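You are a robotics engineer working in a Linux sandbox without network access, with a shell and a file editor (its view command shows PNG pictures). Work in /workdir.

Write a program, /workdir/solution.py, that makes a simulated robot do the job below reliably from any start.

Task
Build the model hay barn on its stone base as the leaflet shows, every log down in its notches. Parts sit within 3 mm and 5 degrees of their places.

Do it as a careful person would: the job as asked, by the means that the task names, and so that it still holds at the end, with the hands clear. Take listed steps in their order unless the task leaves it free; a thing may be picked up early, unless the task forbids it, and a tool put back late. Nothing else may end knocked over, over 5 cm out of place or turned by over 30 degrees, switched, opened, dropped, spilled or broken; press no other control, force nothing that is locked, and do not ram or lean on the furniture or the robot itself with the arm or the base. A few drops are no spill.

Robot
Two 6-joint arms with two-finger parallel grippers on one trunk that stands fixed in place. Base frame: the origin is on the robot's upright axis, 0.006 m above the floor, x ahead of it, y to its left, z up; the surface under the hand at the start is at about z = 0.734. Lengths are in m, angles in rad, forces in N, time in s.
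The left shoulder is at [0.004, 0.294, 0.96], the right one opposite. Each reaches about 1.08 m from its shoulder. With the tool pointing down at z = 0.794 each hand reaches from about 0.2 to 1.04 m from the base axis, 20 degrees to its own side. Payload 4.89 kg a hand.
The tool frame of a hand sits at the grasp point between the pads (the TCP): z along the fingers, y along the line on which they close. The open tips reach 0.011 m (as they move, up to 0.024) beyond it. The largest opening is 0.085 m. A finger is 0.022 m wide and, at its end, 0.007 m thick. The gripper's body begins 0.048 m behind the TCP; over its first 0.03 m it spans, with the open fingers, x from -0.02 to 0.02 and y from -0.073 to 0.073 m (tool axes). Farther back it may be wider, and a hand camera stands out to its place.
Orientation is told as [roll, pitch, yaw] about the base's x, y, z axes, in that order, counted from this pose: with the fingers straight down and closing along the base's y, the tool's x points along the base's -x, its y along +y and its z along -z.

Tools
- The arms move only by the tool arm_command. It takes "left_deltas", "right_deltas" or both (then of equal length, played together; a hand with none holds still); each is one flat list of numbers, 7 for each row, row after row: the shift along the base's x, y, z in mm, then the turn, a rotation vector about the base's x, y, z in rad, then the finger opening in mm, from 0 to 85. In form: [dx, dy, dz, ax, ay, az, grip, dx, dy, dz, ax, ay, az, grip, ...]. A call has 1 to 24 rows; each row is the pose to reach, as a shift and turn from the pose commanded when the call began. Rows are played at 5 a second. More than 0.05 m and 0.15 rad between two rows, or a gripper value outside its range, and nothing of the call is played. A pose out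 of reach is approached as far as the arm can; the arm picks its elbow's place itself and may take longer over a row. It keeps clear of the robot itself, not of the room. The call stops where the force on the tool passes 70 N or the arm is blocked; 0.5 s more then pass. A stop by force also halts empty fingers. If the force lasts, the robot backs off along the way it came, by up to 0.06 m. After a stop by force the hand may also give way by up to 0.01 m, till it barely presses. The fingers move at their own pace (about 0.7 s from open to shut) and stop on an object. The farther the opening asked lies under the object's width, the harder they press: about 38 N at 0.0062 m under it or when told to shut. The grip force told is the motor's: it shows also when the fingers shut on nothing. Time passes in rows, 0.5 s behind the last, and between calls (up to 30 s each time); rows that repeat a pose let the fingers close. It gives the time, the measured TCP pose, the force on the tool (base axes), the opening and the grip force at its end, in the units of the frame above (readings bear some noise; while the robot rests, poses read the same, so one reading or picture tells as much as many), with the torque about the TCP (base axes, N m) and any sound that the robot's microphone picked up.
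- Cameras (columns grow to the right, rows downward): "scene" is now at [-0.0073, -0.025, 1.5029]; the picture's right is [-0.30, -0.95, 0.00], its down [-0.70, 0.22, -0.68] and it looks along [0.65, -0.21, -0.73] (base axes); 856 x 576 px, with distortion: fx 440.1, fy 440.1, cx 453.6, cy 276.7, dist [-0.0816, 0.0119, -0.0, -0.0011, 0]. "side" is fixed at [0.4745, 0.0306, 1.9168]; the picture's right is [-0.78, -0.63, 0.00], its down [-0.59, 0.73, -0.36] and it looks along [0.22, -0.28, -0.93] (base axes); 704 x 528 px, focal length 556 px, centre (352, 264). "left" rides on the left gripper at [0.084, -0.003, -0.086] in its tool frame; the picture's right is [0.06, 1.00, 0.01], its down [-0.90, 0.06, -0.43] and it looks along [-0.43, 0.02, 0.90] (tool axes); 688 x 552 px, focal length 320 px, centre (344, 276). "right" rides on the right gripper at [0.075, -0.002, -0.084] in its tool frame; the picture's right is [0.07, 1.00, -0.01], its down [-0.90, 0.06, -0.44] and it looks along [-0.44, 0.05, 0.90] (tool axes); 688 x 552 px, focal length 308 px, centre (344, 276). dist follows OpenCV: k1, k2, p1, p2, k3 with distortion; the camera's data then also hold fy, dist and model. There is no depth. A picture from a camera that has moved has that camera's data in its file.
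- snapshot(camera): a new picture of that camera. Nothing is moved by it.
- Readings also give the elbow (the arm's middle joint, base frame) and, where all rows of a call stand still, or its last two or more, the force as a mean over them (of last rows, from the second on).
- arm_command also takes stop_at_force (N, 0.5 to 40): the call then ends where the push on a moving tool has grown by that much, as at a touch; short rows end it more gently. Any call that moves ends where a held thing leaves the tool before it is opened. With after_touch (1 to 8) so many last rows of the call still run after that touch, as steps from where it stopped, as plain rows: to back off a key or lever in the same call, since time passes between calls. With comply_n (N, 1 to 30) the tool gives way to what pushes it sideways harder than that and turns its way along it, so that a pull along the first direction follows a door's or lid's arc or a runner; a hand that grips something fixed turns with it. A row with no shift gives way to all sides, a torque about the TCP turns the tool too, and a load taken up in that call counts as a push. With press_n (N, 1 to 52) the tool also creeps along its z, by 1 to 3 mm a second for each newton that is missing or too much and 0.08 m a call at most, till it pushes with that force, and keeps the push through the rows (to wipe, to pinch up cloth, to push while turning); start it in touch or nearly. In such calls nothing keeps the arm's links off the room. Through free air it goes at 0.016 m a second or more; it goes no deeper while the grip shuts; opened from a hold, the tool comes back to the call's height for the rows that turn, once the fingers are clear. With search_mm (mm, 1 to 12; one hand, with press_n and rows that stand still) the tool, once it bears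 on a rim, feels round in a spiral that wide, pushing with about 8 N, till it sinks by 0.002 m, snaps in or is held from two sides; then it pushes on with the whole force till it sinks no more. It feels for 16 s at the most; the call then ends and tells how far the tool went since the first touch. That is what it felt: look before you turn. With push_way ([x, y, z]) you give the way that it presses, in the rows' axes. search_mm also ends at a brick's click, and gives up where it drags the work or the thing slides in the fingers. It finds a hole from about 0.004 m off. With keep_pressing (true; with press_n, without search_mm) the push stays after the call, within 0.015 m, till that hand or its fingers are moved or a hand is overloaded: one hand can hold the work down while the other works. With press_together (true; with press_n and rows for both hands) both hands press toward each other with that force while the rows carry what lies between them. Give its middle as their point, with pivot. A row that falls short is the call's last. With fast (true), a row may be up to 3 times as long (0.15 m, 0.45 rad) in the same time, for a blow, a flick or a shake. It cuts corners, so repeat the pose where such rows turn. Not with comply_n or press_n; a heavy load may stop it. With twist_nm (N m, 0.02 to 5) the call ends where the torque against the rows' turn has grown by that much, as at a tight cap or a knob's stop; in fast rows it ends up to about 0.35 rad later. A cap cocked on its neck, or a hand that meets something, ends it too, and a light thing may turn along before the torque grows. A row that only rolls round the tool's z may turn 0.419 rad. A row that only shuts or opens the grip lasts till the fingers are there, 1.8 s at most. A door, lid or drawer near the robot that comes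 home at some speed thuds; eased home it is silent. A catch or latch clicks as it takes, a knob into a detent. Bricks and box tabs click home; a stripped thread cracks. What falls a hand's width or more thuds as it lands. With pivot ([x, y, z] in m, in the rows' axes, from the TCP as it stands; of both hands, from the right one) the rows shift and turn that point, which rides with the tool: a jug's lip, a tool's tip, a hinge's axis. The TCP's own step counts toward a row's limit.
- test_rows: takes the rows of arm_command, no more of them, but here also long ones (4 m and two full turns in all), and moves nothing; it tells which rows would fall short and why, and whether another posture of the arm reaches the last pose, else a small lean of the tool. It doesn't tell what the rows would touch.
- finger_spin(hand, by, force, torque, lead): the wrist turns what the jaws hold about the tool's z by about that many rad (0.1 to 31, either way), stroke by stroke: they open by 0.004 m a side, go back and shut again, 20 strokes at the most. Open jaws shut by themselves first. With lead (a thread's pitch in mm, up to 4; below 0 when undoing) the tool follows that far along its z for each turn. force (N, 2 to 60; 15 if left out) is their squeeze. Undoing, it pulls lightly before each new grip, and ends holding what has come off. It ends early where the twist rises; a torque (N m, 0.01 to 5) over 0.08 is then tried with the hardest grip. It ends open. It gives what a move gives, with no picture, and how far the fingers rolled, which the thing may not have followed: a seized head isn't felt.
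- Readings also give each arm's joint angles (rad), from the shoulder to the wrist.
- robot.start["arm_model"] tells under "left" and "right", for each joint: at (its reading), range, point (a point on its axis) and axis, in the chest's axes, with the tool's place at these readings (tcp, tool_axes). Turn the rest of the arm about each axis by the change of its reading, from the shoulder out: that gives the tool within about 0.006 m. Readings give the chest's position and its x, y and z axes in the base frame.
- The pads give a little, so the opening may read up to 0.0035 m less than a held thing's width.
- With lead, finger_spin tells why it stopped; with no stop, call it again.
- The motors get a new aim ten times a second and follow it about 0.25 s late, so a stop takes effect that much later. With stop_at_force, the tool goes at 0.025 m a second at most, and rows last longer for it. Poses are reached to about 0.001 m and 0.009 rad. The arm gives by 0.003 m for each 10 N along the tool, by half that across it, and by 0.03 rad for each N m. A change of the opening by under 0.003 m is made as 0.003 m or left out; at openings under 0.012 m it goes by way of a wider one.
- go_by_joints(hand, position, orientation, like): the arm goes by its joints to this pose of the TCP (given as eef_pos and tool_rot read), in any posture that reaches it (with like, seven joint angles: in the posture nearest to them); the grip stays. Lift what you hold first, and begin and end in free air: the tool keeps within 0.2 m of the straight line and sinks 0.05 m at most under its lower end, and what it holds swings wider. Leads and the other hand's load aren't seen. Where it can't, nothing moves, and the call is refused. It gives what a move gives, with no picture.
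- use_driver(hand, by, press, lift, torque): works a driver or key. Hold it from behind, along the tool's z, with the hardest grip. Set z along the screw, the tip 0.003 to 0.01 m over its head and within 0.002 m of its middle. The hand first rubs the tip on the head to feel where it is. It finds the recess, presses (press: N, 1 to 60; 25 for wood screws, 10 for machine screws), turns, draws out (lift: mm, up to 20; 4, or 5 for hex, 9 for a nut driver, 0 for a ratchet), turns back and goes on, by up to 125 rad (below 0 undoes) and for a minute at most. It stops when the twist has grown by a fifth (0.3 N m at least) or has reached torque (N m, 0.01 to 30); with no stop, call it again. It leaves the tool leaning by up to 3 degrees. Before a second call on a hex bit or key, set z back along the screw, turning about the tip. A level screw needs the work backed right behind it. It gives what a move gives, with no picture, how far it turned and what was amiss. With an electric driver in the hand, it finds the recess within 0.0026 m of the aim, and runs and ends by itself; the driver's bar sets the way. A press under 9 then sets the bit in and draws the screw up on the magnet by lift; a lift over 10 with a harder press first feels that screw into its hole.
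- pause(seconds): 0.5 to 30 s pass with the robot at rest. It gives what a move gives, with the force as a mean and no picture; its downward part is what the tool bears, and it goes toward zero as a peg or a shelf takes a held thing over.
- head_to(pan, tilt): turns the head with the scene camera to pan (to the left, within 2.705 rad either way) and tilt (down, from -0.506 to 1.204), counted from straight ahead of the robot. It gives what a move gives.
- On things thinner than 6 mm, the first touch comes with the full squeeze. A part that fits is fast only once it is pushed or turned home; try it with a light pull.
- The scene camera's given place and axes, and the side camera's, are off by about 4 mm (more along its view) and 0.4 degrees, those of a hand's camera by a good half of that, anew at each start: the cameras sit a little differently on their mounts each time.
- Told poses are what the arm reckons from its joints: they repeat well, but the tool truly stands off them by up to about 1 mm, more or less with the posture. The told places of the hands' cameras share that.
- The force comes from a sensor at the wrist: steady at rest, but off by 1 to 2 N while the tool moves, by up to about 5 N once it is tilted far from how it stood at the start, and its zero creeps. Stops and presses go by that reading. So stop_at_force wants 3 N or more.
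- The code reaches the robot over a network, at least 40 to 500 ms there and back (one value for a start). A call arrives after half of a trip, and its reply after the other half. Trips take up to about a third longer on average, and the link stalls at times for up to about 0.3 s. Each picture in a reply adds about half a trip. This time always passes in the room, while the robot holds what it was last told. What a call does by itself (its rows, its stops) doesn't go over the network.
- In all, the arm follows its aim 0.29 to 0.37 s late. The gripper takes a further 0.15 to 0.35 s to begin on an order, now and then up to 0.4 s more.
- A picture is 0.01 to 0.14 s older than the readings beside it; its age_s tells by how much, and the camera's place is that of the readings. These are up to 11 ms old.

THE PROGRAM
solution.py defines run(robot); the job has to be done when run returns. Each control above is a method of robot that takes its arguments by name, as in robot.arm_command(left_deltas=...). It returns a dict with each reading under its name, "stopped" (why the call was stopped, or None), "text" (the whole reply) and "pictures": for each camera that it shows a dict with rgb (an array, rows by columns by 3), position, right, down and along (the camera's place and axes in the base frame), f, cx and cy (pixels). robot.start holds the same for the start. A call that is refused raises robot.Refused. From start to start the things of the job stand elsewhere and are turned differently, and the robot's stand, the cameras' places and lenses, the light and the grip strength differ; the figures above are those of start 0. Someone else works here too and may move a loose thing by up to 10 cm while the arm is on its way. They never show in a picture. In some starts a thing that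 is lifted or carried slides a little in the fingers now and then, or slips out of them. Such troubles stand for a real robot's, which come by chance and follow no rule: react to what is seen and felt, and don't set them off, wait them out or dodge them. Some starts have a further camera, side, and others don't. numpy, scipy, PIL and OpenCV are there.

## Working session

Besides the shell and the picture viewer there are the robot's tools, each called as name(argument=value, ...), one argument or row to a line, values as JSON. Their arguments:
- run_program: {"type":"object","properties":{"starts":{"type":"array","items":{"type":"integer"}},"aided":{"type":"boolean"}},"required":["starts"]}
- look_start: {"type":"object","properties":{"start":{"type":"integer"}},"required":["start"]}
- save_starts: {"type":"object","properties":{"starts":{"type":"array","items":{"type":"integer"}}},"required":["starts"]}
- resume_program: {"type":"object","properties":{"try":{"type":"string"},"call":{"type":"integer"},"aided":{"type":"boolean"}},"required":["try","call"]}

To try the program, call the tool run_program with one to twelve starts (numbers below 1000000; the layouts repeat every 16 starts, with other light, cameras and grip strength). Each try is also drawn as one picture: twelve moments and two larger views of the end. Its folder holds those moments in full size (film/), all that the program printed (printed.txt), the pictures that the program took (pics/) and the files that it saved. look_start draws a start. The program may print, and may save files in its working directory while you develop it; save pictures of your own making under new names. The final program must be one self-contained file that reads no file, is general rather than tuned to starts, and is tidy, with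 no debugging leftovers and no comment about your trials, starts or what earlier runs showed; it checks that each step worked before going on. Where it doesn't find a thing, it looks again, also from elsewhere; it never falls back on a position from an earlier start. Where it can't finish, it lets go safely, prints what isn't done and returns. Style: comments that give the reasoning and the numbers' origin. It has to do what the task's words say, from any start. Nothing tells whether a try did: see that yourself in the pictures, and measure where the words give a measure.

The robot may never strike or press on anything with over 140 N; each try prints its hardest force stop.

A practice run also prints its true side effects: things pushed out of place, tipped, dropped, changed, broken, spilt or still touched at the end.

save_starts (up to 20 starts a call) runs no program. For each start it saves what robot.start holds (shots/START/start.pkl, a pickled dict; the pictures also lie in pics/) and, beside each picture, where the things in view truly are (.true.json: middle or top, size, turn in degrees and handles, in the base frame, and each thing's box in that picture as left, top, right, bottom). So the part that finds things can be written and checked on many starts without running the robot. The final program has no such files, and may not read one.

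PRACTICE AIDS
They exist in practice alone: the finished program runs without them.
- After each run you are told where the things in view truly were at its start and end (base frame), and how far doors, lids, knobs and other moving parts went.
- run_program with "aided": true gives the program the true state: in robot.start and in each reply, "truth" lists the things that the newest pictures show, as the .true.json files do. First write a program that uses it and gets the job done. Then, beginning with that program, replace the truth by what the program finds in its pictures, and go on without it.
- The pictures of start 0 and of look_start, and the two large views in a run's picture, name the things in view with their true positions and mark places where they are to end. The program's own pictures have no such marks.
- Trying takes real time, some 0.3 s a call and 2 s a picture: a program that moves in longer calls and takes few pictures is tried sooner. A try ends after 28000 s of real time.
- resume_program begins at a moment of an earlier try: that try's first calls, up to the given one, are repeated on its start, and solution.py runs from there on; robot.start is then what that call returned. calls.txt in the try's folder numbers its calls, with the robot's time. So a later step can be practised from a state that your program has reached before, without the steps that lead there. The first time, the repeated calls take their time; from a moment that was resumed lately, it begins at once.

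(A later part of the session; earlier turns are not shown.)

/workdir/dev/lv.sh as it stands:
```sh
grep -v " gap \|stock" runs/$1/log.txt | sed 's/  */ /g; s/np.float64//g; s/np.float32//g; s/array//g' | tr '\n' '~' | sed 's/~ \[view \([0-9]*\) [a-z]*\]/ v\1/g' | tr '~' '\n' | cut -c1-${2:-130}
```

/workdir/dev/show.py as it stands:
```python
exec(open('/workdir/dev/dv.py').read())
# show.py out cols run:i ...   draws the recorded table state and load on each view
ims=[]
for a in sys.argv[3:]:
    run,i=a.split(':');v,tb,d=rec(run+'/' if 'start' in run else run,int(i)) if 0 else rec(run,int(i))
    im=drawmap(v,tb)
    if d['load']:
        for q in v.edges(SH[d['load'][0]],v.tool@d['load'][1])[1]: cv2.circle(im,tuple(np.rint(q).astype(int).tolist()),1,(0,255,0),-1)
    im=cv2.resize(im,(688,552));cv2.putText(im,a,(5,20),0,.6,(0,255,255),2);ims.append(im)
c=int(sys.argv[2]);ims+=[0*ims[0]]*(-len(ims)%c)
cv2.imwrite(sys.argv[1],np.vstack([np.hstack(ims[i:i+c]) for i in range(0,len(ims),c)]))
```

```bash
cd /workdir; sh dev/lv.sh 032_start451 | grep -n -v "^ held" | cut -c1-150 | sed -n 1,260p | tail -190; ls runs/032_start451 runs/032_start451/film | head -40
```

```text
60: done [-0.1 -0.4 0.7 -0.1 -0.1 -0.2] 0.89 0.8
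61:long log right (0, 0, 0, 0) [ 701. -449.] seat 244.9 v45
62: pick False True [-0.2 0.1 0.5 0. 0. 0.1] [0.81, 0.69, 0.98, 0.79]
63: gripped 286.3 22.0 [ 0.5 -0.6 0.9] v46
65:FORCED 10
66:drop at [ 661.8 -172.3 850.1 179.7 0.1 -104.8] barn [-63.8 43.5 118.2 179.7 0.1 157.2]
67:!! a long log slipped out v47 v48 v49 v50 v51
68: stray 4684 1.03 [('long log', ([ 691.5, -225.9, 767.1, 52.9, -18.5, 37.6]), 0.8)]
69:studied [ 661.7 -172.5 833.4] 11 7 []
70:long log right (0, 0, 0, 0) [ 691. -226.] seat 303.1 v52
71: pick True True [-0.5 0.7 0.3 -0.6 0.1 0.3] [0.9, 0.72, 0.97, 0.8]
72: gripped 316.9 22.0 [ 0.8 -1.2 2.6] v53
75: base [ 0. -0.6 0. 0.1] 0.9 True lean [ 0.3 -1.1 0.2 0.1] 0.89
76: down [ 0. -0.1 3.1 0.2 0.1 0.1] [ 0.9 -0.4 -0.2] v55
78: push [ 0.4 -0.5 -0.1 -0. -0. 0.2] [-0.1 -0.6 6.5]
79: shift [-0.7 1.3 -0. ] [ 0.5 -0.9 0.1] [1.9 0.4 7.1] v56
80: base [ 0. -0.3 0. 0.1] 0.93 True lean [-0.1 -0.4 0.3 0.2] 0.93
81: done [-0.2 -0.6 0.6 -0.1 0.2 0.3] 0.92 0.9
82:long log right (0, 0, 0, 0) [ 564. -502.] seat 333.8 v57
83: pick False True [ 0.4 -0.8 0.9 0. 0.1 -0. ] [0.82, 0.65, 0.98, 0.84]
84: gripped 346.5 22.0 [ 0.3 -0.6 1. ] v58
86:FORCED 11
87:drop at [ 716. -150.6 849.6 179.7 0.1 -94.3] barn [-49.9 -12.6 117.7 179.7 0.1 167.6]
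88:!! a long log slipped out v59 v60 v61 v62 v63
89: stray 4588 1.03 [('long log', ([ 745.9, -210.9, 776.3, 1.9, 27.9, -74.8]), 0.93)]
90:studied [ 716. -150.4 833.3] 10 8 []
91:long log right (0, 0, 0, 0) [ 746. -211.] seat 363.8 v64
92: pick True True [ 0.2 -0.2 0.1 0.2 -0.1 -0.1] [0.67, 0.6, 0.84, 0.7]
93: gripped 378.8 22.0 [-0.2 -1.1 1.8] v65
96: base [-0.2 -0. -0. -0. ] 0.9 True lean [ 1. -0.8 0.3 0.6] 0.98
97: down [ 0.1 -0.1 0.1 0.1 -0. -0.1] [ 0. -0.7 1.3]
98: shift [ 1.6 -0.9 -0. ] [0.2 0.2 0.4] [0.5 0.1 0.4] v67
99: base [ 0.1 -0. -0. 0. ] 0.92 True lean [ 0.1 -1.3 0.2 -0.1] 0.96
100: done [ 0.6 0.4 0.6 0. -0.3 0.4] 0.96 1.1
101:short log right (0, 0, -8, 0) [ 964. -360.] seat 396.2 v68
102: pick False True [ 0.9 0.8 1. -0. 0.1 0.1] [0.86, 0.7, 0.64, 0.51]
103: gripped 410.0 22.0 [-0.1 -0.6 0.4] v69
106: base [0. 0.2 0. 0.1] 0.92 True lean [-0.2 -0.8 0.1 0.4] 0.91
107: down [-0. -0.1 2.8 0.1 -0.3 -0.2] [-0.2 -0.5 -0.3] v71
109: push [ 0.3 -0.3 0.2 0.1 0.1 -0.1] [-0.6 -0.5 6.7]
110: shift [-1.7 0.6 -0. ] [0.4 0.1 0.3] [2.8 0.3 7.8] v72
111: base [-0. 0.2 0. -0. ] 0.89 True lean [ 0.6 -0.1 -0. 0.3] 0.91
112: done [-0. 0. 0.9 -0.1 0.1 0.5] 0.89 0.9
113:short log right (0, 0, 0, 0) [ 605. -626.] seat 427.3 v73
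114: pick False True [-0.4 0.1 -0.2 -0. 0. 0. ] [0.88, 0.71, 0.6, 0.56]
115: gripped 439.4 22.0 [ 0.1 -0.6 0.6] v74
118: base [-0.3 -0.4 0. -0. ] 0.87 True lean [-0.5 -0.6 -0.2 0.3] 0.93
119: down [ 0.1 0.2 0.6 0.1 0.2 -0.1] [ 0.1 -1.1 1.3] v76
120: base [ 0.1 -0.6 0. -0. ] 0.9 True lean [-0.2 -0.9 0.1 0.3] 0.93
121: done [ 0.3 0.3 1.3 0.2 -0.3 0.2] 0.87 1.6
122:long log right (0, 0, 0, 0) [ 873. -483.] seat 454.4 v77
123: pick False True [-1. 0.7 -0.2 -0. -0. -0.1] [0.8, 0.65, 0.96, 0.77]
124: gripped 467.3 22.0 [ 0.1 -1.1 0.7] v78
126:FORCED 15
127:drop at [ 773.4 -193.7 864.8 179.6 -0.2 -128.6] barn [-100.5 -63.1 132.9 179.6 -0.2 133.3]
128:!! a long log slipped out v79 v80 v81 v82 v83
129: stray 3703 1.03 [('long log', ([ 794. , -233.5, 745.4, 89.8, -2.2, 35.4]), 0.87)]
130:studied [ 773.5 -193.4 847.8] 7 11 []
131:long log right (0, 0, 0, 0) [ 752. -593.] seat 484.9 v84
132: pick False True [-0.8 0.1 0.2 -0. -0. 0.6] [0.85, 0.7, 0.99, 0.83]
133: gripped 501.3 22.0 [ 0.1 -0.9 0.9] v85
136: base [ 0.3 -0. 0. 0. ] 0.88 True lean [ 0.5 -0.1 -0.1 0.4] 0.91
137: down [-0.7 0.3 2.8 -0.1 0.5 0.2] [-0.4 -0.9 -0.5] v87
139: push [-0.1 0.2 0.3 -0.1 0. 0.2] [-0.4 -1.4 6.2] v88
140: base [0.2 0.2 0. 0. ] 0.89 True lean [0.5 0.2 0.1 0.5] 0.94
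141: done [-0.3 0. 0.7 -0.1 0.3 0.6] 0.95 1.1
142:long log right (0, 0, 0, -10) [ 970. -534.] table 518.6 v89
143: pick False True [-0.4 1.2 0.5 0. 0. 0. ] [0.64, 0.6, 0.85, 0.82]
144: gripped 530.9 22.7 [-0.5 -0.6 1.5] v90
147: put [ 946.2 -473.8 731.9 0. 0. 88. ] [-0.2 -0.3 0.1 -0.1 -0.3 0.2] [ 0. -0.6 1.2] v92
148: pick False True [-0.7 -0.5 -0.1 -0.2 -0. 0.2] [0.78, 0.67, 0.88, 0.74]
149:long log right (0, 0, 0, 0) [ 947. -474.] seat 545.6 v93
150: pick False True [-0.2 -0. 0.3 0. -0. -0.1] [0.8, 0.68, 0.95, 0.81]
151: gripped 562.8 22.0 [-0. -1. 0.7] v94
153:FORCED 15
154:drop at [ 798.3 -202.5 865.3 179.8 0.1 -136. ] barn [-113.1 -86.5 133.4 179.8 0.1 125.8]
155:!! a long log slipped out v95 v96 v97 v98 v99
156: stray 4426 1.0 [('long log', ([ 813.4, -235.7, 757. , 0. , -2.2, 28.1]), 0.85)]
157:studied [ 798.3 -202.4 848.2] 6 12 []
158:long log right (0, 0, 0, 0) [ 813. -236.] seat 580.1 v100
159: pick True True [-0.1 0.2 1.2 0.4 0.1 -0. ] [0.79, 0.72, 0.98, 0.85]
160: gripped 593.4 22.0 [ 0.1 -1. 0.8] v101
163: base [-0.1 0.4 -0. 0. ] 0.91 True lean [0.1 0.5 0.3 0.5] 0.96
164: down [-0.2 -0.6 0. 0.2 -0.1 -0.1] [ 0.3 -0.5 1.4] v103
165: base [-0.2 -0.1 -0. 0. ] 0.85 True lean [-0.1 0.1 -0. 0.5] 0.93
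166: done [-0.1 0.2 0.4 -0.3 -0.2 0.5] 0.96 0.9
167:gable left (0, 0, 0, 0) [668. 283.] seat 275.1 v104
168: pick False True [ 0.7 -0.9 -0.1 -0.1 -0.2 -0.1] [0.99]
169: gripped 623.6 22.0 [ 0. 0.5 -0.1] v105
172: base [-0.2 0.4 -0. -0.1] 0.88 True lean [-0.4 0.3 0.4 0.3] 0.9
173: down [ 0.6 0.3 0.7 -0. -0.3 -0. ] [-0.5 0.4 0.6] v107
174: base [-0.2 0.2 0. -0.1] 0.85 True lean [-0.2 -0. 0.3 0.3] 0.91
175: done [-0.1 0.1 0.6 -0.1 0.4 0.3] 0.95 1.1
176:gable left (0, 0, 0, 0) [793. 373.] seat 636.9 v108
177: pick False True [-1.1 -0.4 0.1 0. 0.3 -0.4] [0.94]
178: gripped 648.0 22.0 [-0.1 0.6 0.1] v109
180:FORCED 18
181:drop at [ 710.3 -141.4 900.4 179.9 0.1 -174.4] barn [-39.7 -8.7 168.5 179.9 0.1 87.5]
182:!! a gable slipped out v110 v111 v112 v113 v114
183: stray 9672 0.72 [('gable', ([ 697.6, -104.6, 828.2, 4.7, -0.2, 2.2]), 0.97)]
184:studied [ 710.1 -141.3 882.3] 4 14 []
185:gable right (0, 0, 0, 0) [ 698. -105.] seat 672.1 v115
186: pick True True [ 0.2 0.2 -0.1 0.2 -0.1 0.1] [0.99]
187: gripped 685.9 22.0 [ 0.1 -1. 1.1] v116
190: base [ 0.5 -0.1 0. 0.1] 0.86 True lean [ 0.2 -0.8 -0. 0.6] 0.94
191: down [ 0.3 -0.2 3.9 0.3 0.2 0.2] [ 0.3 -0.6 -0.2] v118
193: push [ 0.6 0.2 0.1 0.4 -0.2 0.2] [ 0.3 -1.6 5.3]
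194: shift [-1.9 -0.2 -0. ] [ 1.1 -0.3 0.3] [ 2.2 -0.4 6.5] v119
195: base [-0.1 0.2 0. 0. ] 0.94 True lean [-0.9 -0.2 0.3 0.5] 0.9
196: done [ 1. -0.5 0.5 0.1 -0.3 0.7] 0.97 1.8
197:long log right (1, np.int64(-20), 0, 0) [ 793. -233.] table 701.1 v120
198: pick True True [-1. 1.2 -0.4 -0.1 0.2 -0.1] [0.74, 0.68, 0.93, 0.82]
199: gripped 711.1 22.0 [ 0.4 -1. 0.9] v121
201: hand over (0, 20, 0, 0) [ 466.2 -1.5 804.1 45. -0.2 -179.8] v122
203: gripped 734.6 22.0 [-0.9 0.9 2.5] v123
206: put [506.2 -33.8 731.9 0. 0. 119.9] [ 0.7 -0. 0.5 0.1 -0.1 -0.1] [-0.3 0.3 0. ] v125
207: pick False True [ 1.2 0. -0.4 -0. 0.1 -0.1] [0.84, 0.63, 0.94, 0.76]
208:long log left (0, 0, 0, 0) [506. -33.] seat 767.0 v126
209: pick False True [ 0.2 0.1 0.3 -0. 0. -0. ] [0.76, 0.59, 0.86, 0.73]
210: gripped 783.2 22.0 [-0.5 0.6 0.2] v127
213: base [-0.2 -0.5 -0. -0.1] 0.88 True lean [-0.5 -0.9 0.6 0.3] 0.88
214: down [-0.4 0.3 0.8 0.2 -0.2 -0. ] [0.4 0.4 1.1]
215: shift [-0. 1. -0.] [-0.3 0.5 1.1] [ 0.2 0.9 -0.2] v129
216: base [-0.2 0. -0. -0.2] 0.82 True lean [-0.7 -0.3 0.5 0.3] 0.92
217: done [-0.5 0.3 0.9 0.1 -0.1 0.4] 0.93 1.1
218:roof panel right (0, -14, 0, 0) [ 879. -131.] seat 746.7 v130
219: pick False True [-0.7 1.1 0.3 -0.2 0.2 -0.2] [0.85]
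220: gripped 815.1 11.9 [ 0.7 -1.1 1. ] v131
222:FORCED 18
223:drop at [ 773.1 -108.9 904.8 159.3 -2.9 -89.3] barn [-16.4 -75.2 172.9 159.3 -2.9 172.7]
224:!! a roof panel slipped out v132 v133 v134 v135 v136
225: stray 8144 0.41 [('roof panel', ([ 829.1, -103.1, 738.1, -9. , 1.4, -75.9]), (0.79))]
226:studied [764.6 -95.4 881.8] 2 16 []
227:roof panel right (0, -14, 0, 0) [ 829. -103.] seat 834.2 v137
228: pick True True [-0. -1.1 0.6 0.1 -0.4 -0.3] [0.91]
229: gripped 849.9 11.9 [ 0.1 -2. 1.2] v138
232: base [ 0.1 -0.2 -0. -0.1] 0.88 False lean [ 0.9 -2.6 0. -0.3] 0.71
233: down [ 0. -0.5 7.8 -0.3 0.5 0. ] [ 0.7 -2.1 1.5] v140
236: base [ 0. 0.2 0. -0.2] 0.94 False lean [ 1.4 -0.1 -0.6 -1.1] 0.48
237: down [ 0.4 0.9 4.6 -0.1 -0.1 0.3] [ 0.5 -2.1 1.1] v142
240: base [ 0.4 -0.3 -0. -0.1] 0.85 False lean [ 2.2 2. -0.2 -1.5] 0.43
241: down [ 0.2 -0.6 5.3 0.2 0. 0.2] [ 0.5 -2.2 1.3] v144
244: base [ 0.2 -0.2 -0. 0. ] 0.74 False lean [ 3. 3.7 -0.2 -1.5] 0.43
245: down [ 1.2 0.5 5.7 0.2 -0.1 0.2] [ 1. -1.9 1.5] v146
248: base [0. 0. 0. 0.] 0.0 False lean [ 1.5 -0.2 -0.6 -0.9] 0.57
249: down [-0.4 0.4 13.4 0.1 -0. 0.1] [ 0.2 -2.3 0.8] v148
251:!! the roof panel doesn't go down v149
252:base [ 697.2 -101.6 732.5 0.1 0.1 97.3] 0.77 v150
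254: put [ 506.2 -153.8 731.9 0. 0. -83.5] [-0.3 -0.6 -0.9 0.1 -0.1 -0.1] [ 0.1 -1.1 0.8] v151
255: pick False True [-0.3 -0.5 -0.5 0. -0. 0.1] [0.86] v152
256:base [ 696.8 -102.9 734.2 0.3 0.1 97.5] 0.62 v153 v154 v155 v156 v157
257:studied [ 696.4 -103.2 731.9] 2 16 []
258:roof panel left (0, -14, 0, 0) [ 506. -154.] seat 803.1 v158
259: pick False True [-0.6 0.3 0. 0. -0.2 -0.3] [0.92]
260: gripped 936.1 11.9 [-0.6 0.5 0.3] v159
263: base [-0. -0.3 0. -0.1] 0.91 False lean [ 0.2 -0.7 -0. -0.7] 0.54
264: down [ 0.1 -1. 9.5 -0.2 -0.4 -0.1] [-1.1 0.4 0.9] v161
267: base [ 0.2 -0.1 0. 0.1] 0.73 False lean [ 0.8 -2.7 0.2 -0.6] 0.62
268: down [ 0.5 0.5 4.8 -0.3 -0.4 -0.1] [-0.1 0.1 0.6] v163
271: base [ 0.2 0.2 0. -0.2] 0.92 False lean [-0.6 -4.1 0.5 0.6] 0.57
272: down [ 0.2 -1.3 5.5 -0. 0.1 -0.3] [-0.4 0.3 0.7] v165
275: base [ 0.2 0.1 0. -0.1] 0.89 False lean [ 0.3 -0.8 0.4 -0.3] 0.52
276: down [ 1. -0.7 11.5 -0.2 0.2 -0.4] [-1. 0.4 0.6] v167
279: base [ 0.4 -0. 0. 0. ] 0.75 False lean [ 0.7 -3.3 0.3 -0.3] 0.57
280: down [-0.7 -1.2 12.7 -0.1 -0.2 -0.1] [-0.2 0.4 -0.7] v169
282:!! the roof panel doesn't go down v170
283:base [ 699.8 -102.5 732.1 0.1 0.1 97.3] 0.78 v171
285: put [506.2 -33.8 731.9 0. 0. -83.9] [-0.2 -0.2 -0.4 -0.1 -0.1 -0.1] [-0.3 0.3 0. ] v172
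286: pick False True [ 0.3 0.2 -0.7 0. -0. -0.1] [0.85] v173
287:base [ 699.1 -101.9 731.7 0. 0.4 97.7] 0.84 v174 v175 v176 v177 v178
288:studied [ 699.8 -102.5 732.1] 2 16 []
289:roof panel left (0, -14, 0, 0) [506. -34.] seat 985.8 v179
290: pick False True [-0. 0.3 0.1 0. -0. -0.3] [0.86]
291: gripped 1019.6 11.9 [-0.5 0.3 0.7] v180
294: base [-0.4 -0.7 -0. 0.2] 0.9 False lean [0.6 0.4 0.3 0.5] 0.87
295: down [-0.3 -0.3 -0.2 -0.1 -0. -0.3] [-1.4 0.2 0.7] v182
297: shift [-0.4 1. 0. ] [-0.2 0.3 0.5] [-0.8 0.8 0. ] v183
298: base [-0.2 2.4 -0. 0.1] 0.53 True lean [1.1 0.5 0.2 0.2] 0.86
299: done [-0.3 0.2 0.3 -0.1 -0.1 0.1] 0.9 0.5
300:roof panel left (0, -14, -16, 0) [893. 139.] seat 1033.2 v184
301: pick False True [-5. 4.4 1.2 0.1 -0.2 -0.1] [0.72]
302: gripped 1044.6 11.9 [-0.4 1.1 3.8] v185
305: base [-0.1 -0. 0. 0.4] 0.82 False lean [0.6 1.3 0.3 0.2] 0.8
306: down [ 0.3 -0.1 -0.2 0.2 -0.1 -0.2] [-0.5 1.3 1.5] v187
308: shift [0.4 2.9 0. ] [ 0.1 -1.1 -0.1] [-2.4 1.3 2.3] v188
309: base [-0.1 0.3 0. 0.5] 0.8 False lean [ 0.4 1.5 0.2 -0.2] 0.8
310: done [ 0.2 -1.2 -0.7 0.1 -0.2 -0. ] 0.89 1.2 v189
311:base [ 699.6 -102.3 731.8 -0.1 0.1 97.5] 0.76
312:!! The barn is built.
313:cpu 138.402037387
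runs/032_start451:
calls.txt
film
film.png
log.txt
pics
printed.txt
solution.py
views00.pkl
views01.pkl
views02.pkl
views03.pkl
views04.pkl
views05.pkl
views06.pkl
views07.pkl
views08.pkl
views09.pkl
views10.pkl
views11.pkl
views12.pkl
views13.pkl
views14.pkl
views15.pkl
views16.pkl
views17.pkl
views18.pkl

runs/032_start451/film:
00_0s.png
01_37s.png
02_80s.png
03_120s.png
04_182s.png
05_258s.png
06_329s.png
07_462s.png
08_655s.png
09_808s.png
10_949s.png
```

```bash
cd /workdir; cat src/40_table.py; cat dev/lean.py
```

```text
# --------------------------------------------------------------------------
# What lies where on the table
# --------------------------------------------------------------------------

TOLD_HEIGHT = 734.0   # good for a first look only: the true height is measured on the base
TABLE_SIZE = 850, 1190   # its depth and width, as measured in the head's pictures
LEAFLET_WIDTH = 430.0
CELL = 2.5            # the spacing of the grids that are laid over the table top
IN_PLACE = 2.2        # the task allows 3 mm; the rest is left for the error of measuring


def plane_grid(T, low, high):
    """Points in the x-y plane of pose T, as an array of shape rows x columns x 3."""
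    x, y = np.meshgrid(*(np.arange(a, b, CELL) for a, b in zip(low, high)), indexing="ij")
    return apply(T, np.stack([x, y, 0 * x], -1))


def profile(points, angle, half_range):
    """How many points lie at each distance along a level direction, and these distances."""
    counts, bounds = np.histogram(points[:, :2] @ (np.cos(angle), np.sin(angle)),
                                  int(2 * half_range / CELL), (-half_range, half_range))
    return gaussian_filter1d(counts.astype(float), 1.0), bounds[:-1] + CELL / 2


def strongest_bar(points):
    """A level pose along the narrow strip that holds the most of these points, and half its length."""
    middle = points.mean(0)
    strips = []
    for angle in np.arange(0.5, 180, 2) * DEG:
        counts, offsets = profile(points - middle, angle + np.pi / 2, 300)
        contrast = gaussian_filter1d(counts, 2) - 0.6 * gaussian_filter1d(counts, 7)
        strips.append((contrast.max(), angle, offsets[contrast.argmax()]))
    _, angle, offset = max(strips)
    T = pose(middle, Z * angle) @ pose(Y * offset)
    local = apply(inv(T), points)
    xs = np.sort(local[abs(local[:, 1]) < 8, 0])
    xs = max(np.split(xs, np.flatnonzero(np.diff(xs) > 8) + 1), key=len)   # the longest unbroken stretch
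    return T @ pose(X * (xs[0] + xs[-1]) / 2), (xs[-1] - xs[0]) / 2


def off_place(shape, T, place):
    """How far a part at T lies from where it would at `place`: the worst of its
    corners, along each of the place's axes, and whichever way round fits best."""
    corners = shape.middle + 0.7 * (shape.corners - shape.middle)   # drawn in to about the notches
    return min((abs(apply(inv(place) @ P, corners) - corners).max(0) for P in alike(shape, T)), key=norm)


def seat_error(shape, T, place):
    lengthwise, across, height = off_place(shape, T, place)
    return max(np.hypot(lengthwise, across), height)


class Part:
    """A loose part; `grain` is the mm per pixel of the picture that placed it."""

    def __init__(self, shape, T, grain=0.0):
        self.shape, self.T, self.grain = shape, max(alike(shape, T), key=lambda P: P[2, 2]), grain

    @property
    def middle(self):
        return apply(self.T, self.shape.middle)

    def overlaps(self, other):
        spine = apply(self.T, self.shape.middle + np.outer(np.linspace(-1, 1, 15), X * self.shape.half_length))
        slack = 3 * max(self.grain, other.grain) + 3
        return (other.shape.distance(apply(inv(other.T), spine)) < slack).mean() > 0.4


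class Table:
    """The table top, the leaflet, the barn as far as it is built, and the loose parts."""

    def __init__(self, picture):
        """A first idea of it all, from a picture of the head's camera."""
        ahead = plane_grid(pose(Z * TOLD_HEIGHT), (450, -500), (950, 300))
        self.head_colours, self.head_error = View(picture, camera_pose(picture)).colours(ahead), SAME
        self.find_top(self.head_view(picture), TOLD_HEIGHT)
        self.head_colours = self.head_view(picture).colours(self.cells)
        self.barn, self.built, self.loose = self.find_base(self.head_view(picture)), [(BASE, SAME)], []

    def head_view(self, picture):
        return View(picture, self.head_error @ camera_pose(picture), self.head_colours)

    def align(self, picture):
        """Once a hand's camera has measured the base, that tells the
        table's height and how far the head's camera is off."""
        view = self.head_view(picture)
        seen = best_of(view, self.built, self.barn, grid((30, 2), (30, 2)))
        seen, _ = fit([view], self.built, seen, (3, 3, 0.1, 0.001, 0.001, 0.01))
        self.head_error = pose(self.barn[:3, 3] - seen[:3, 3])
        self.find_top(self.head_view(picture), self.barn[2, 3])

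    @property
    def cells(self):
        return plane_grid(self.top, self.low, self.high)

    @property
    def height(self):
        return self.top[2, 3]

    def on_top(self, points, inset):
        local = apply(inv(self.top), points)[..., :2]
        return ((local > self.low + inset) & (local < self.high - inset)).all(-1)

    def find_top(self, view, height):
        """The top's edges are where the count of blue cells jumps, which it
        does most sharply when counting square to them."""
        cells = plane_grid(pose(Z * height), (200, -1200), (1600, 1000))
        pixels = view.project(cells)
        blue = cells[view.shows(pixels) & (abs(sample(view.warmth, pixels)) < 0.12)]

        def edges(angle, size):
            counts, distances = profile(blue, angle, 1800)
            jumps = gaussian_filter1d(counts, 2, order=1)
            spans = range(int((size - 30) / CELL), int((size + 30) / CELL))
            return max((pairs.max(), *distances[pairs.argmax() + np.array([0, span])])
                       for span in spans for pairs in [jumps[:-span] - jumps[span:]])

        outlines = {angle: np.array([edges(angle, TABLE_SIZE[0]), edges(angle + np.pi / 2, TABLE_SIZE[1])])
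                    for angle in np.arange(-30, 30, 0.5) * DEG}
        angle = max(outlines, key=lambda a: outlines[a][:, 0].sum())
        self.top, (_, self.low, self.high) = pose(Z * height, Z * angle), outlines[angle].T
        self.find_leaflet(view)

    def best_match(self, image, pattern, reach, angles):
        """Where on the top, and at which of these angles to it, a pattern fits an image
        of the cells best.  The pattern is a function of x and y, out to `reach`."""
        found = []
        for angle in angles:
            x, y, _ = plane_grid(turned(Z, -angle), (-reach, -reach), (reach + 1, reach + 1)).transpose(2, 0, 1)
            score = cv2.filter2D(image, -1, pattern(x, y), borderType=cv2.BORDER_CONSTANT)
            found.append((score.max(), angle, score.argmax()))
        _, angle, cell = max(found)
        T = self.top @ turned(Z, angle)
        T[:3, 3] = self.cells.reshape(-1, 3)[cell]
        return T

    def find_leaflet(self, view):
        """The leaflet is the wide grey patch at the back, with blue before and beside
        its foot.  With the wall behind it, it is kept as an obstacle."""
        def framed(x, y):
            inside = (x > 0) & (abs(y) < LEAFLET_WIDTH / 2)
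            return (x < 100) * (3 * inside - 2.0 * ((x > -10) & (abs(y) < LEAFLET_WIDTH / 2 + 15)))

        grey = sample(view.warmth, view.project(self.cells)).clip(0.15, 0.33) - 0.15
        # Only the strip round its foot counts: what stands higher shows farther back, and fanned out.
        grey[:len(grey) * 2 // 3] = grey[len(grey) * 7 // 8:] = 0
        foot = self.best_match(grey, framed, 250, np.arange(-8, 9) * DEG)
        # It leans back by over 15 degrees; counting on 12 leaves some room.
        card = prism(1, np.array([-0.51, 0.51]) * LEAFLET_WIDTH, [(0, 0), (64, 300), (200, 300), (200, 0)])
        wall = block((self.high[0], self.high[0] + 100), (self.low[1], self.high[1]), (0, 600))
        self.backdrop = Shape("leaflet and wall", [Convex(apply(inv(self.top) @ foot, card.corners)), wall], 10.0)

    def find_base(self, view):
        """Roughly where the base lies: its two sills are light grey bars on a dark plate."""
        def sills(x, y):
            return ((abs(x) < 95) & (abs(abs(y) - SIDE_WALL) < LOG / 2)) - 0.3 * ((abs(x) < 120) & (abs(y) < 85))

        cells = self.cells + Z * (SILL_TOP - 3)
        pixels = view.project(cells)
        light = np.log(sample(view.light, pixels) + 10)
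        bars = cv2.morphologyEx(light, cv2.MORPH_TOPHAT, np.ones((17, 17), np.uint8)).clip(0, 0.5)
        bars *= (abs(sample(view.warmth, pixels) - 0.38) < 0.18) & self.against_top(view, cells)
        return self.best_match(bars, sills, 150, np.arange(0, 180, 3) * DEG)

    def against_top(self, view, points):
        """Which points are seen against the table top, not the leaflet or the wooden walls."""
        rays = points - view.eye
        back = inv(self.top)
        hidden = self.backdrop.hides(apply(back, view.eye), apply(back, points.reshape(-1, 3)))
        return (self.on_top(view.eye + rays * (self.height - view.eye[2]) / rays[..., 2:], 12)
                & ~hidden.reshape(points.shape[:-1]))

    def standing(self):
        """The barn's pieces as (shape, pose in the base frame)."""
        return [(shape, self.barn @ inner) for shape, inner in self.built]

    def lying(self, but=None):
        return [(part.shape, part.T) for part in self.loose if part is not but]

    def next_step(self):
        """The shape that the leaflet asks for next and its free seats, or None when the barn is built."""
        for shape, seats in STEPS:
            free = [seat for seat in seats if not any(seat is taken for _, taken in self.built)]
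            if free:
                return shape, free
        return None

    def bearers(self):
        """The slice of `built` that the next part goes on: the course below, or the gables and the ridge log."""
        shape = self.next_step()[0]
        end = len(self.built) - (self.built[-1][0] is shape)
        return slice(max(end - (3 if shape is PANEL else 2), 0), end)

    def least_support(self):
        """The share of the barn's edges that a picture must bear out.  The higher the walls, the more lie in shade."""
        return max(0.7 - 0.02 * len(self.built), 0.54)

    def counts(self):
        return Counter(shape for shape, _ in self.built + self.lying())

    def missing(self):
        return KIT - self.counts()

    def is_askew(self, part):
        """Whether a part doesn't simply stand on the table the right way up."""
        return part.T[2, 2] < np.cos(6 * DEG) or part.T[2, 3] > self.height + 4

    def all_in_sight(self, view, shape, T):
        """With a piece of it hidden, a long log could pass for a short one."""
        spine = apply(T, shape.middle + np.outer(np.linspace(-1.12, 1.12, 15), X * shape.half_length))
        hidden = any(s.hides(apply(inv(P), view.eye), apply(inv(P), spine)).any() for s, P in self.standing())
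        return view.shows(view.project(spine)).all() and not hidden

    def observe(self, view):
        """Bring the list of loose parts up to date with a picture.  Returns
        the places where it shows wood that is no part standing on the table."""
        open_view = view.clear & ~grown(view.paint(self.standing()) > 0, 2)

        def gone(part):
            slack = int(3 * max(part.grain / view.grain(part.middle), 1)) + 1
            seen = open_view & (view.paint([(part.shape, part.T)]) > 0)
            bare = seen & ~grown((view.warmth > 0.25) | ~open_view, slack)
            return view.shows(view.project(part.middle)) and bare.sum() > max(0.15 * seen.sum(), 30)

        self.loose = [part for part in self.loose if not gone(part)]
        # What was only seen coarsely, and shows better in this picture, is found anew.
        coarse = [part for part in self.loose if part.grain > max(view.grain(part.middle), 1.3)
                  and self.all_in_sight(view, part.shape, part.T)]
        self.loose = [part for part in self.loose if part not in coarse]
        open_view &= ~grown(view.paint(self.lying()) > 0, 1)
        puzzling = self.find_parts(view, open_view, 0.56, 0.5)
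        if GABLE in self.missing():
            # Gables may be hardly warmer than the leaflet or a panel's board.  Then their edges must tell.
            open_view &= ~grown(view.paint([(self.backdrop, self.top)]) > 0, 4)
            puzzling += self.find_parts(view, open_view, 0.36, 0.72)
        self.loose += [old for old in coarse if not any(old.overlaps(part) for part in self.loose)]
        return [place for place in puzzling if clearance(place[None], self.standing() + self.lying())[0] > LOG]

    def find_parts(self, view, open_view, least_warmth, least_support):
        """Add the parts that explain the warm bars in `open_view`, and strike
        them out there.  Returns the places of the bars that are left."""
        cells = self.cells + Z * 14   # about the height at which a log is widest
        pixels, puzzling = view.project(cells), []
        wood = view.shows(pixels) & (sample(view.warmth * open_view, pixels) > least_warmth)
        wood[wood] = self.against_top(view, cells[wood])
        while (patch := largest_patch(wood)).sum() * CELL ** 2 > 700:
            seed, half_length = strongest_bar(cells[patch])
            wood &= (abs(apply(inv(seed), cells))[..., :2] > (half_length + 3, LOG / 2)).any(2)
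            if half_length < SHORT.half_length / 2:
                continue
            seed[2, 3] = self.height
            shape, T, support = identify(view, seed, open_view, self.standing() + self.lying())
            if support > least_support and self.on_top(T[:3, 3], 10):
                open_view &= view.paint([(shape, T)]) == 0
                wood &= sample(1.0 * grown(~open_view, 2), pixels) < 0.5
                part = Part(shape, T, view.grain(apply(T, shape.middle)))
                if self.all_in_sight(view, shape, T) and not any(part.overlaps(other) for other in self.loose):
                    self.loose.append(part)
                    continue
            puzzling.append(seed[:3, 3])
        return puzzling

    def sort_out(self, views, place):
        """Like observe, but for parts that lie anyhow round `place`, from pictures taken side by side."""
        floor = plane_grid(pose((*place[:2], self.height)), (-230, -230), (230, 230))
        points, in_sight, wooden = wood_surface(views, floor)
        eye = views[0].eye

        def gone(shape, T):
            # Seen through: the rays that should end on it go on by more than the depth's noise.
            def hits(ends):
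                return shape.hides(apply(inv(T), eye), apply(inv(T), ends[::3, ::3][in_sight[::3, ::3]])).sum()

            rays = unit(points - eye)
            return hits(points - 9 * rays * wooden[..., None]) > 0.3 * hits(points + 300 * rays) + 10

        self.loose = [part for part in self.loose if not gone(part.shape, part.T)]
        fallen = [i for i, piece in enumerate(self.standing()) if i and gone(*piece)]
        if fallen:
            self.loose += [Part(*piece) for i, piece in enumerate(self.standing())
                           if i > fallen[0] and i not in fallen]
            del self.built[fallen[0]:]
        stray = in_sight & wooden & self.against_top(views[0], points)
        while self.missing():
            known = self.standing() + self.lying()
            stray[stray] = clearance(points[stray], known) > 7
            patch = largest_patch(stray & grown(~grown(~stray, 2), 4))
            if patch.sum() * (CELL / 2) ** 2 < 900:
                break
            warmth = np.median(sample(views[0].warmth, views[0].project(points))[patch])
            found = [entry for shape in self.missing() if abs(shape.solids[0].warmth - warmth) < 0.35
                     for entry in lay_into(views, shape, points[patch], known) if entry[0] > 0.45]
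            LOG_("  stray", patch.sum(), round(warmth, 2), [(e[1].name, desc(e[2]), round(e[0], 2)) for e in [likeliest(views[0], found, known)]] if found else None)
            if found:
                self.loose.append(Part(*likeliest(views[0], found, known)[1:]))
            else:
                stray &= ~patch
        # What was hit may have been nudged.
        for part in self.loose:
            T, support = fit(views[1:], [(part.shape, SAME)], part.T, (3, 3, 1, 0.02, 0.01, 0.03),
                             self.standing() + self.lying(part), colour_reach=(6,))
            if support > 0.6:
                part.T = T
        # What lies in a seat whose turn it is needn't be laid again.
        for part in sorted(self.loose, key=lambda part: part.T[2, 3] + 100 * (part.shape is PANEL)):
            shape, seats = self.next_step() or (None, [])
            for seat in seats:
                if part.shape is shape and seat_error(shape, part.T, self.barn @ seat) < IN_PLACE:
                    self.loose.remove(part)
                    self.built.append((shape, seat))


def clearance(points, things):
    """How far each point lies from the nearest of these (shape, pose) pairs."""
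    return np.min([shape.distance(apply(inv(T), points)) for shape, T in things], axis=0)


def identify(view, seed, open_view, others):
    """Which part, standing about along `seed`, explains the picture best:
    its shape, its pose, and the support of its edges (0 if its colours are wrong)."""
    tried = []
    for shape in KIT:
        pieces = [(shape, SAME)]
        T = best_of(view, pieces, seed, grid((36, 3), (8, 2), FIXED, FIXED, FIXED, (3 * DEG, 1.5 * DEG)), others)
        T, support = fit([view], pieces, T, (8, 4, 0.7, 0.003, 0.003, 0.05), others, colour_reach=(8, 4))
        expected = view.paint([(shape, T)])
        inside = open_view & (expected > 0)
        seen, expected = view.warmth[inside], cv2.GaussianBlur(expected, (0, 0), 1.4)[inside]
        if shape is GABLE and len(seen):
            expected *= np.clip(np.percentile(seen, 60) / PALE_WOOD, 0.6, 1)
        gain = np.sum(seen - abs(seen - expected) - 1.0 * (seen < 0.15))
        # Wood where a panel has its grey board is some other part.
        gain -= np.sum(seen > expected + 0.35)
        tried.append((gain * (0.5 + support), shape, T, support * (gain > 0.6 * expected.sum())))
    return max(tried, key=lambda found: found[0])[1:]


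def lay_into(views, shape, points, others):
    """Lay a part into points on its surface.  Returns for each way up that is tried: a score
    from 0 to 1 for how well it fits these points and the pictures, its shape and its pose."""
    points = points[::len(points) // 300 + 1]
    bar = strongest_bar(points)[0]
    own = abs(apply(inv(bar), points)[:, 1]) < LOG
    girth = norm((shape.high - shape.middle)[1:]) + 4
    for _ in range(5):
        middle = points[own].mean(0)
        axis = np.linalg.svd(points[own] - middle, full_matrices=False)[2][0]
        off_axis = norm(np.cross(points - middle, axis), axis=1)
        own = off_axis <= max(girth, np.percentile(off_axis, 30))
    ends = np.percentile((points[own] - middle) @ axis, (1, 99))
    # The points lie on the side that faces the camera, so the part's middle is behind them.
    frame = along(middle + axis * ends.mean() + 9 * unit(middle - views[0].eye), axis)
    unseen, tried = 6 + 2 * round(abs(shape.half_length - np.ptp(ends) / 2) / 2), []

    def gaps(T):
        return shape.distance(apply(inv(T), points) + shape.middle)

    for roll in range(0, 180 if shape in LOGS else 360, 30):
        # Things come to rest on a face far more often than on an edge.
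        on_face = roll % 90 == 0
        free, T = 0.01 if on_face else 0.2, frame @ turned(X, roll * DEG)
        for cutoff in (12, 6):
            T = nudged(T, solve(lambda x: gaps(nudged(T, x)), 0.05 * own, (4, 8, 8, free, 0.1, 0.1), cutoff))
        spine = along(T[:3, 3], T[:3, 0])
        pieces = [(shape, inv(spine) @ T @ pose(-shape.middle))]
        moves = grid((unseen, 2), (4, 2), (4, 2), FIXED, FIXED, (8 * DEG * on_face, 2 * DEG))
        spine = best_of(views[0], pieces, spine, moves, others)
        spine, support = fit(views[1:], pieces, spine, (4, 4, 4, free, 0.05, 0.05), others, (6,), (4, 3, 2))
        T = spine @ pieces[0][1]
        on_surface = np.mean(abs(gaps(T @ pose(shape.middle))) < 5)
        tried.append((support * min(on_surface + 0.25, 1) * (1 if on_face else 0.88), shape, T))
    return tried
import re,sys
import numpy as np
def nums(s): return [float(x) for x in re.findall(r'-?\d+\.\d*',s)]
for run in sys.argv[1:]:
    print(run);line=''
    for l in open(f'/workdir/runs/{run}/log.txt'):
        n=nums(l)
        if ' seat ' in l and not l.startswith('!!'):
            if 'L' in line[2:]: print(line)
            line=l[0]+l.split()[2 if l[0]!='g' else 1][0].upper()
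        elif l.startswith('  base'): line+=(' B%+.1f%+.1f'%(n[0],n[1]) if 'True' in l else ' '*10)+' L%+.1f%+.1f%+.1f y%+.1f'%tuple(n[5:9])
        elif l.startswith('  down'): line+=' D%+.1f%+.1f%+.1f'%tuple(n[:3])
        elif l.startswith('  push'): line+=' P%+.1f'%n[2]
        elif l.startswith('  done'): line+=' E%.1f'%n[-1]
    print(line)
```

```bash
cd /workdir; python dev/show.py v/a.png 3 032_start451:139 032_start451:140 032_start451:149 032_start451:160 032_start451:161 032_start451:189; ls runs/032_start451/film; grep -n "" runs/032_start451/calls.txt | tail -5 | cut -c1-200
```

```text
00_0s.png
01_37s.png
02_80s.png
03_120s.png
04_182s.png
05_258s.png
06_329s.png
07_462s.png
08_655s.png
09_808s.png
10_949s.png
11_1074s.png
558:558 1059.2 s snapshot
559:559 1064.4 s arm_command
560:560 1068.4 s arm_command
561:561 1068.5 s snapshot
562:562 1074.1 s arm_command
```

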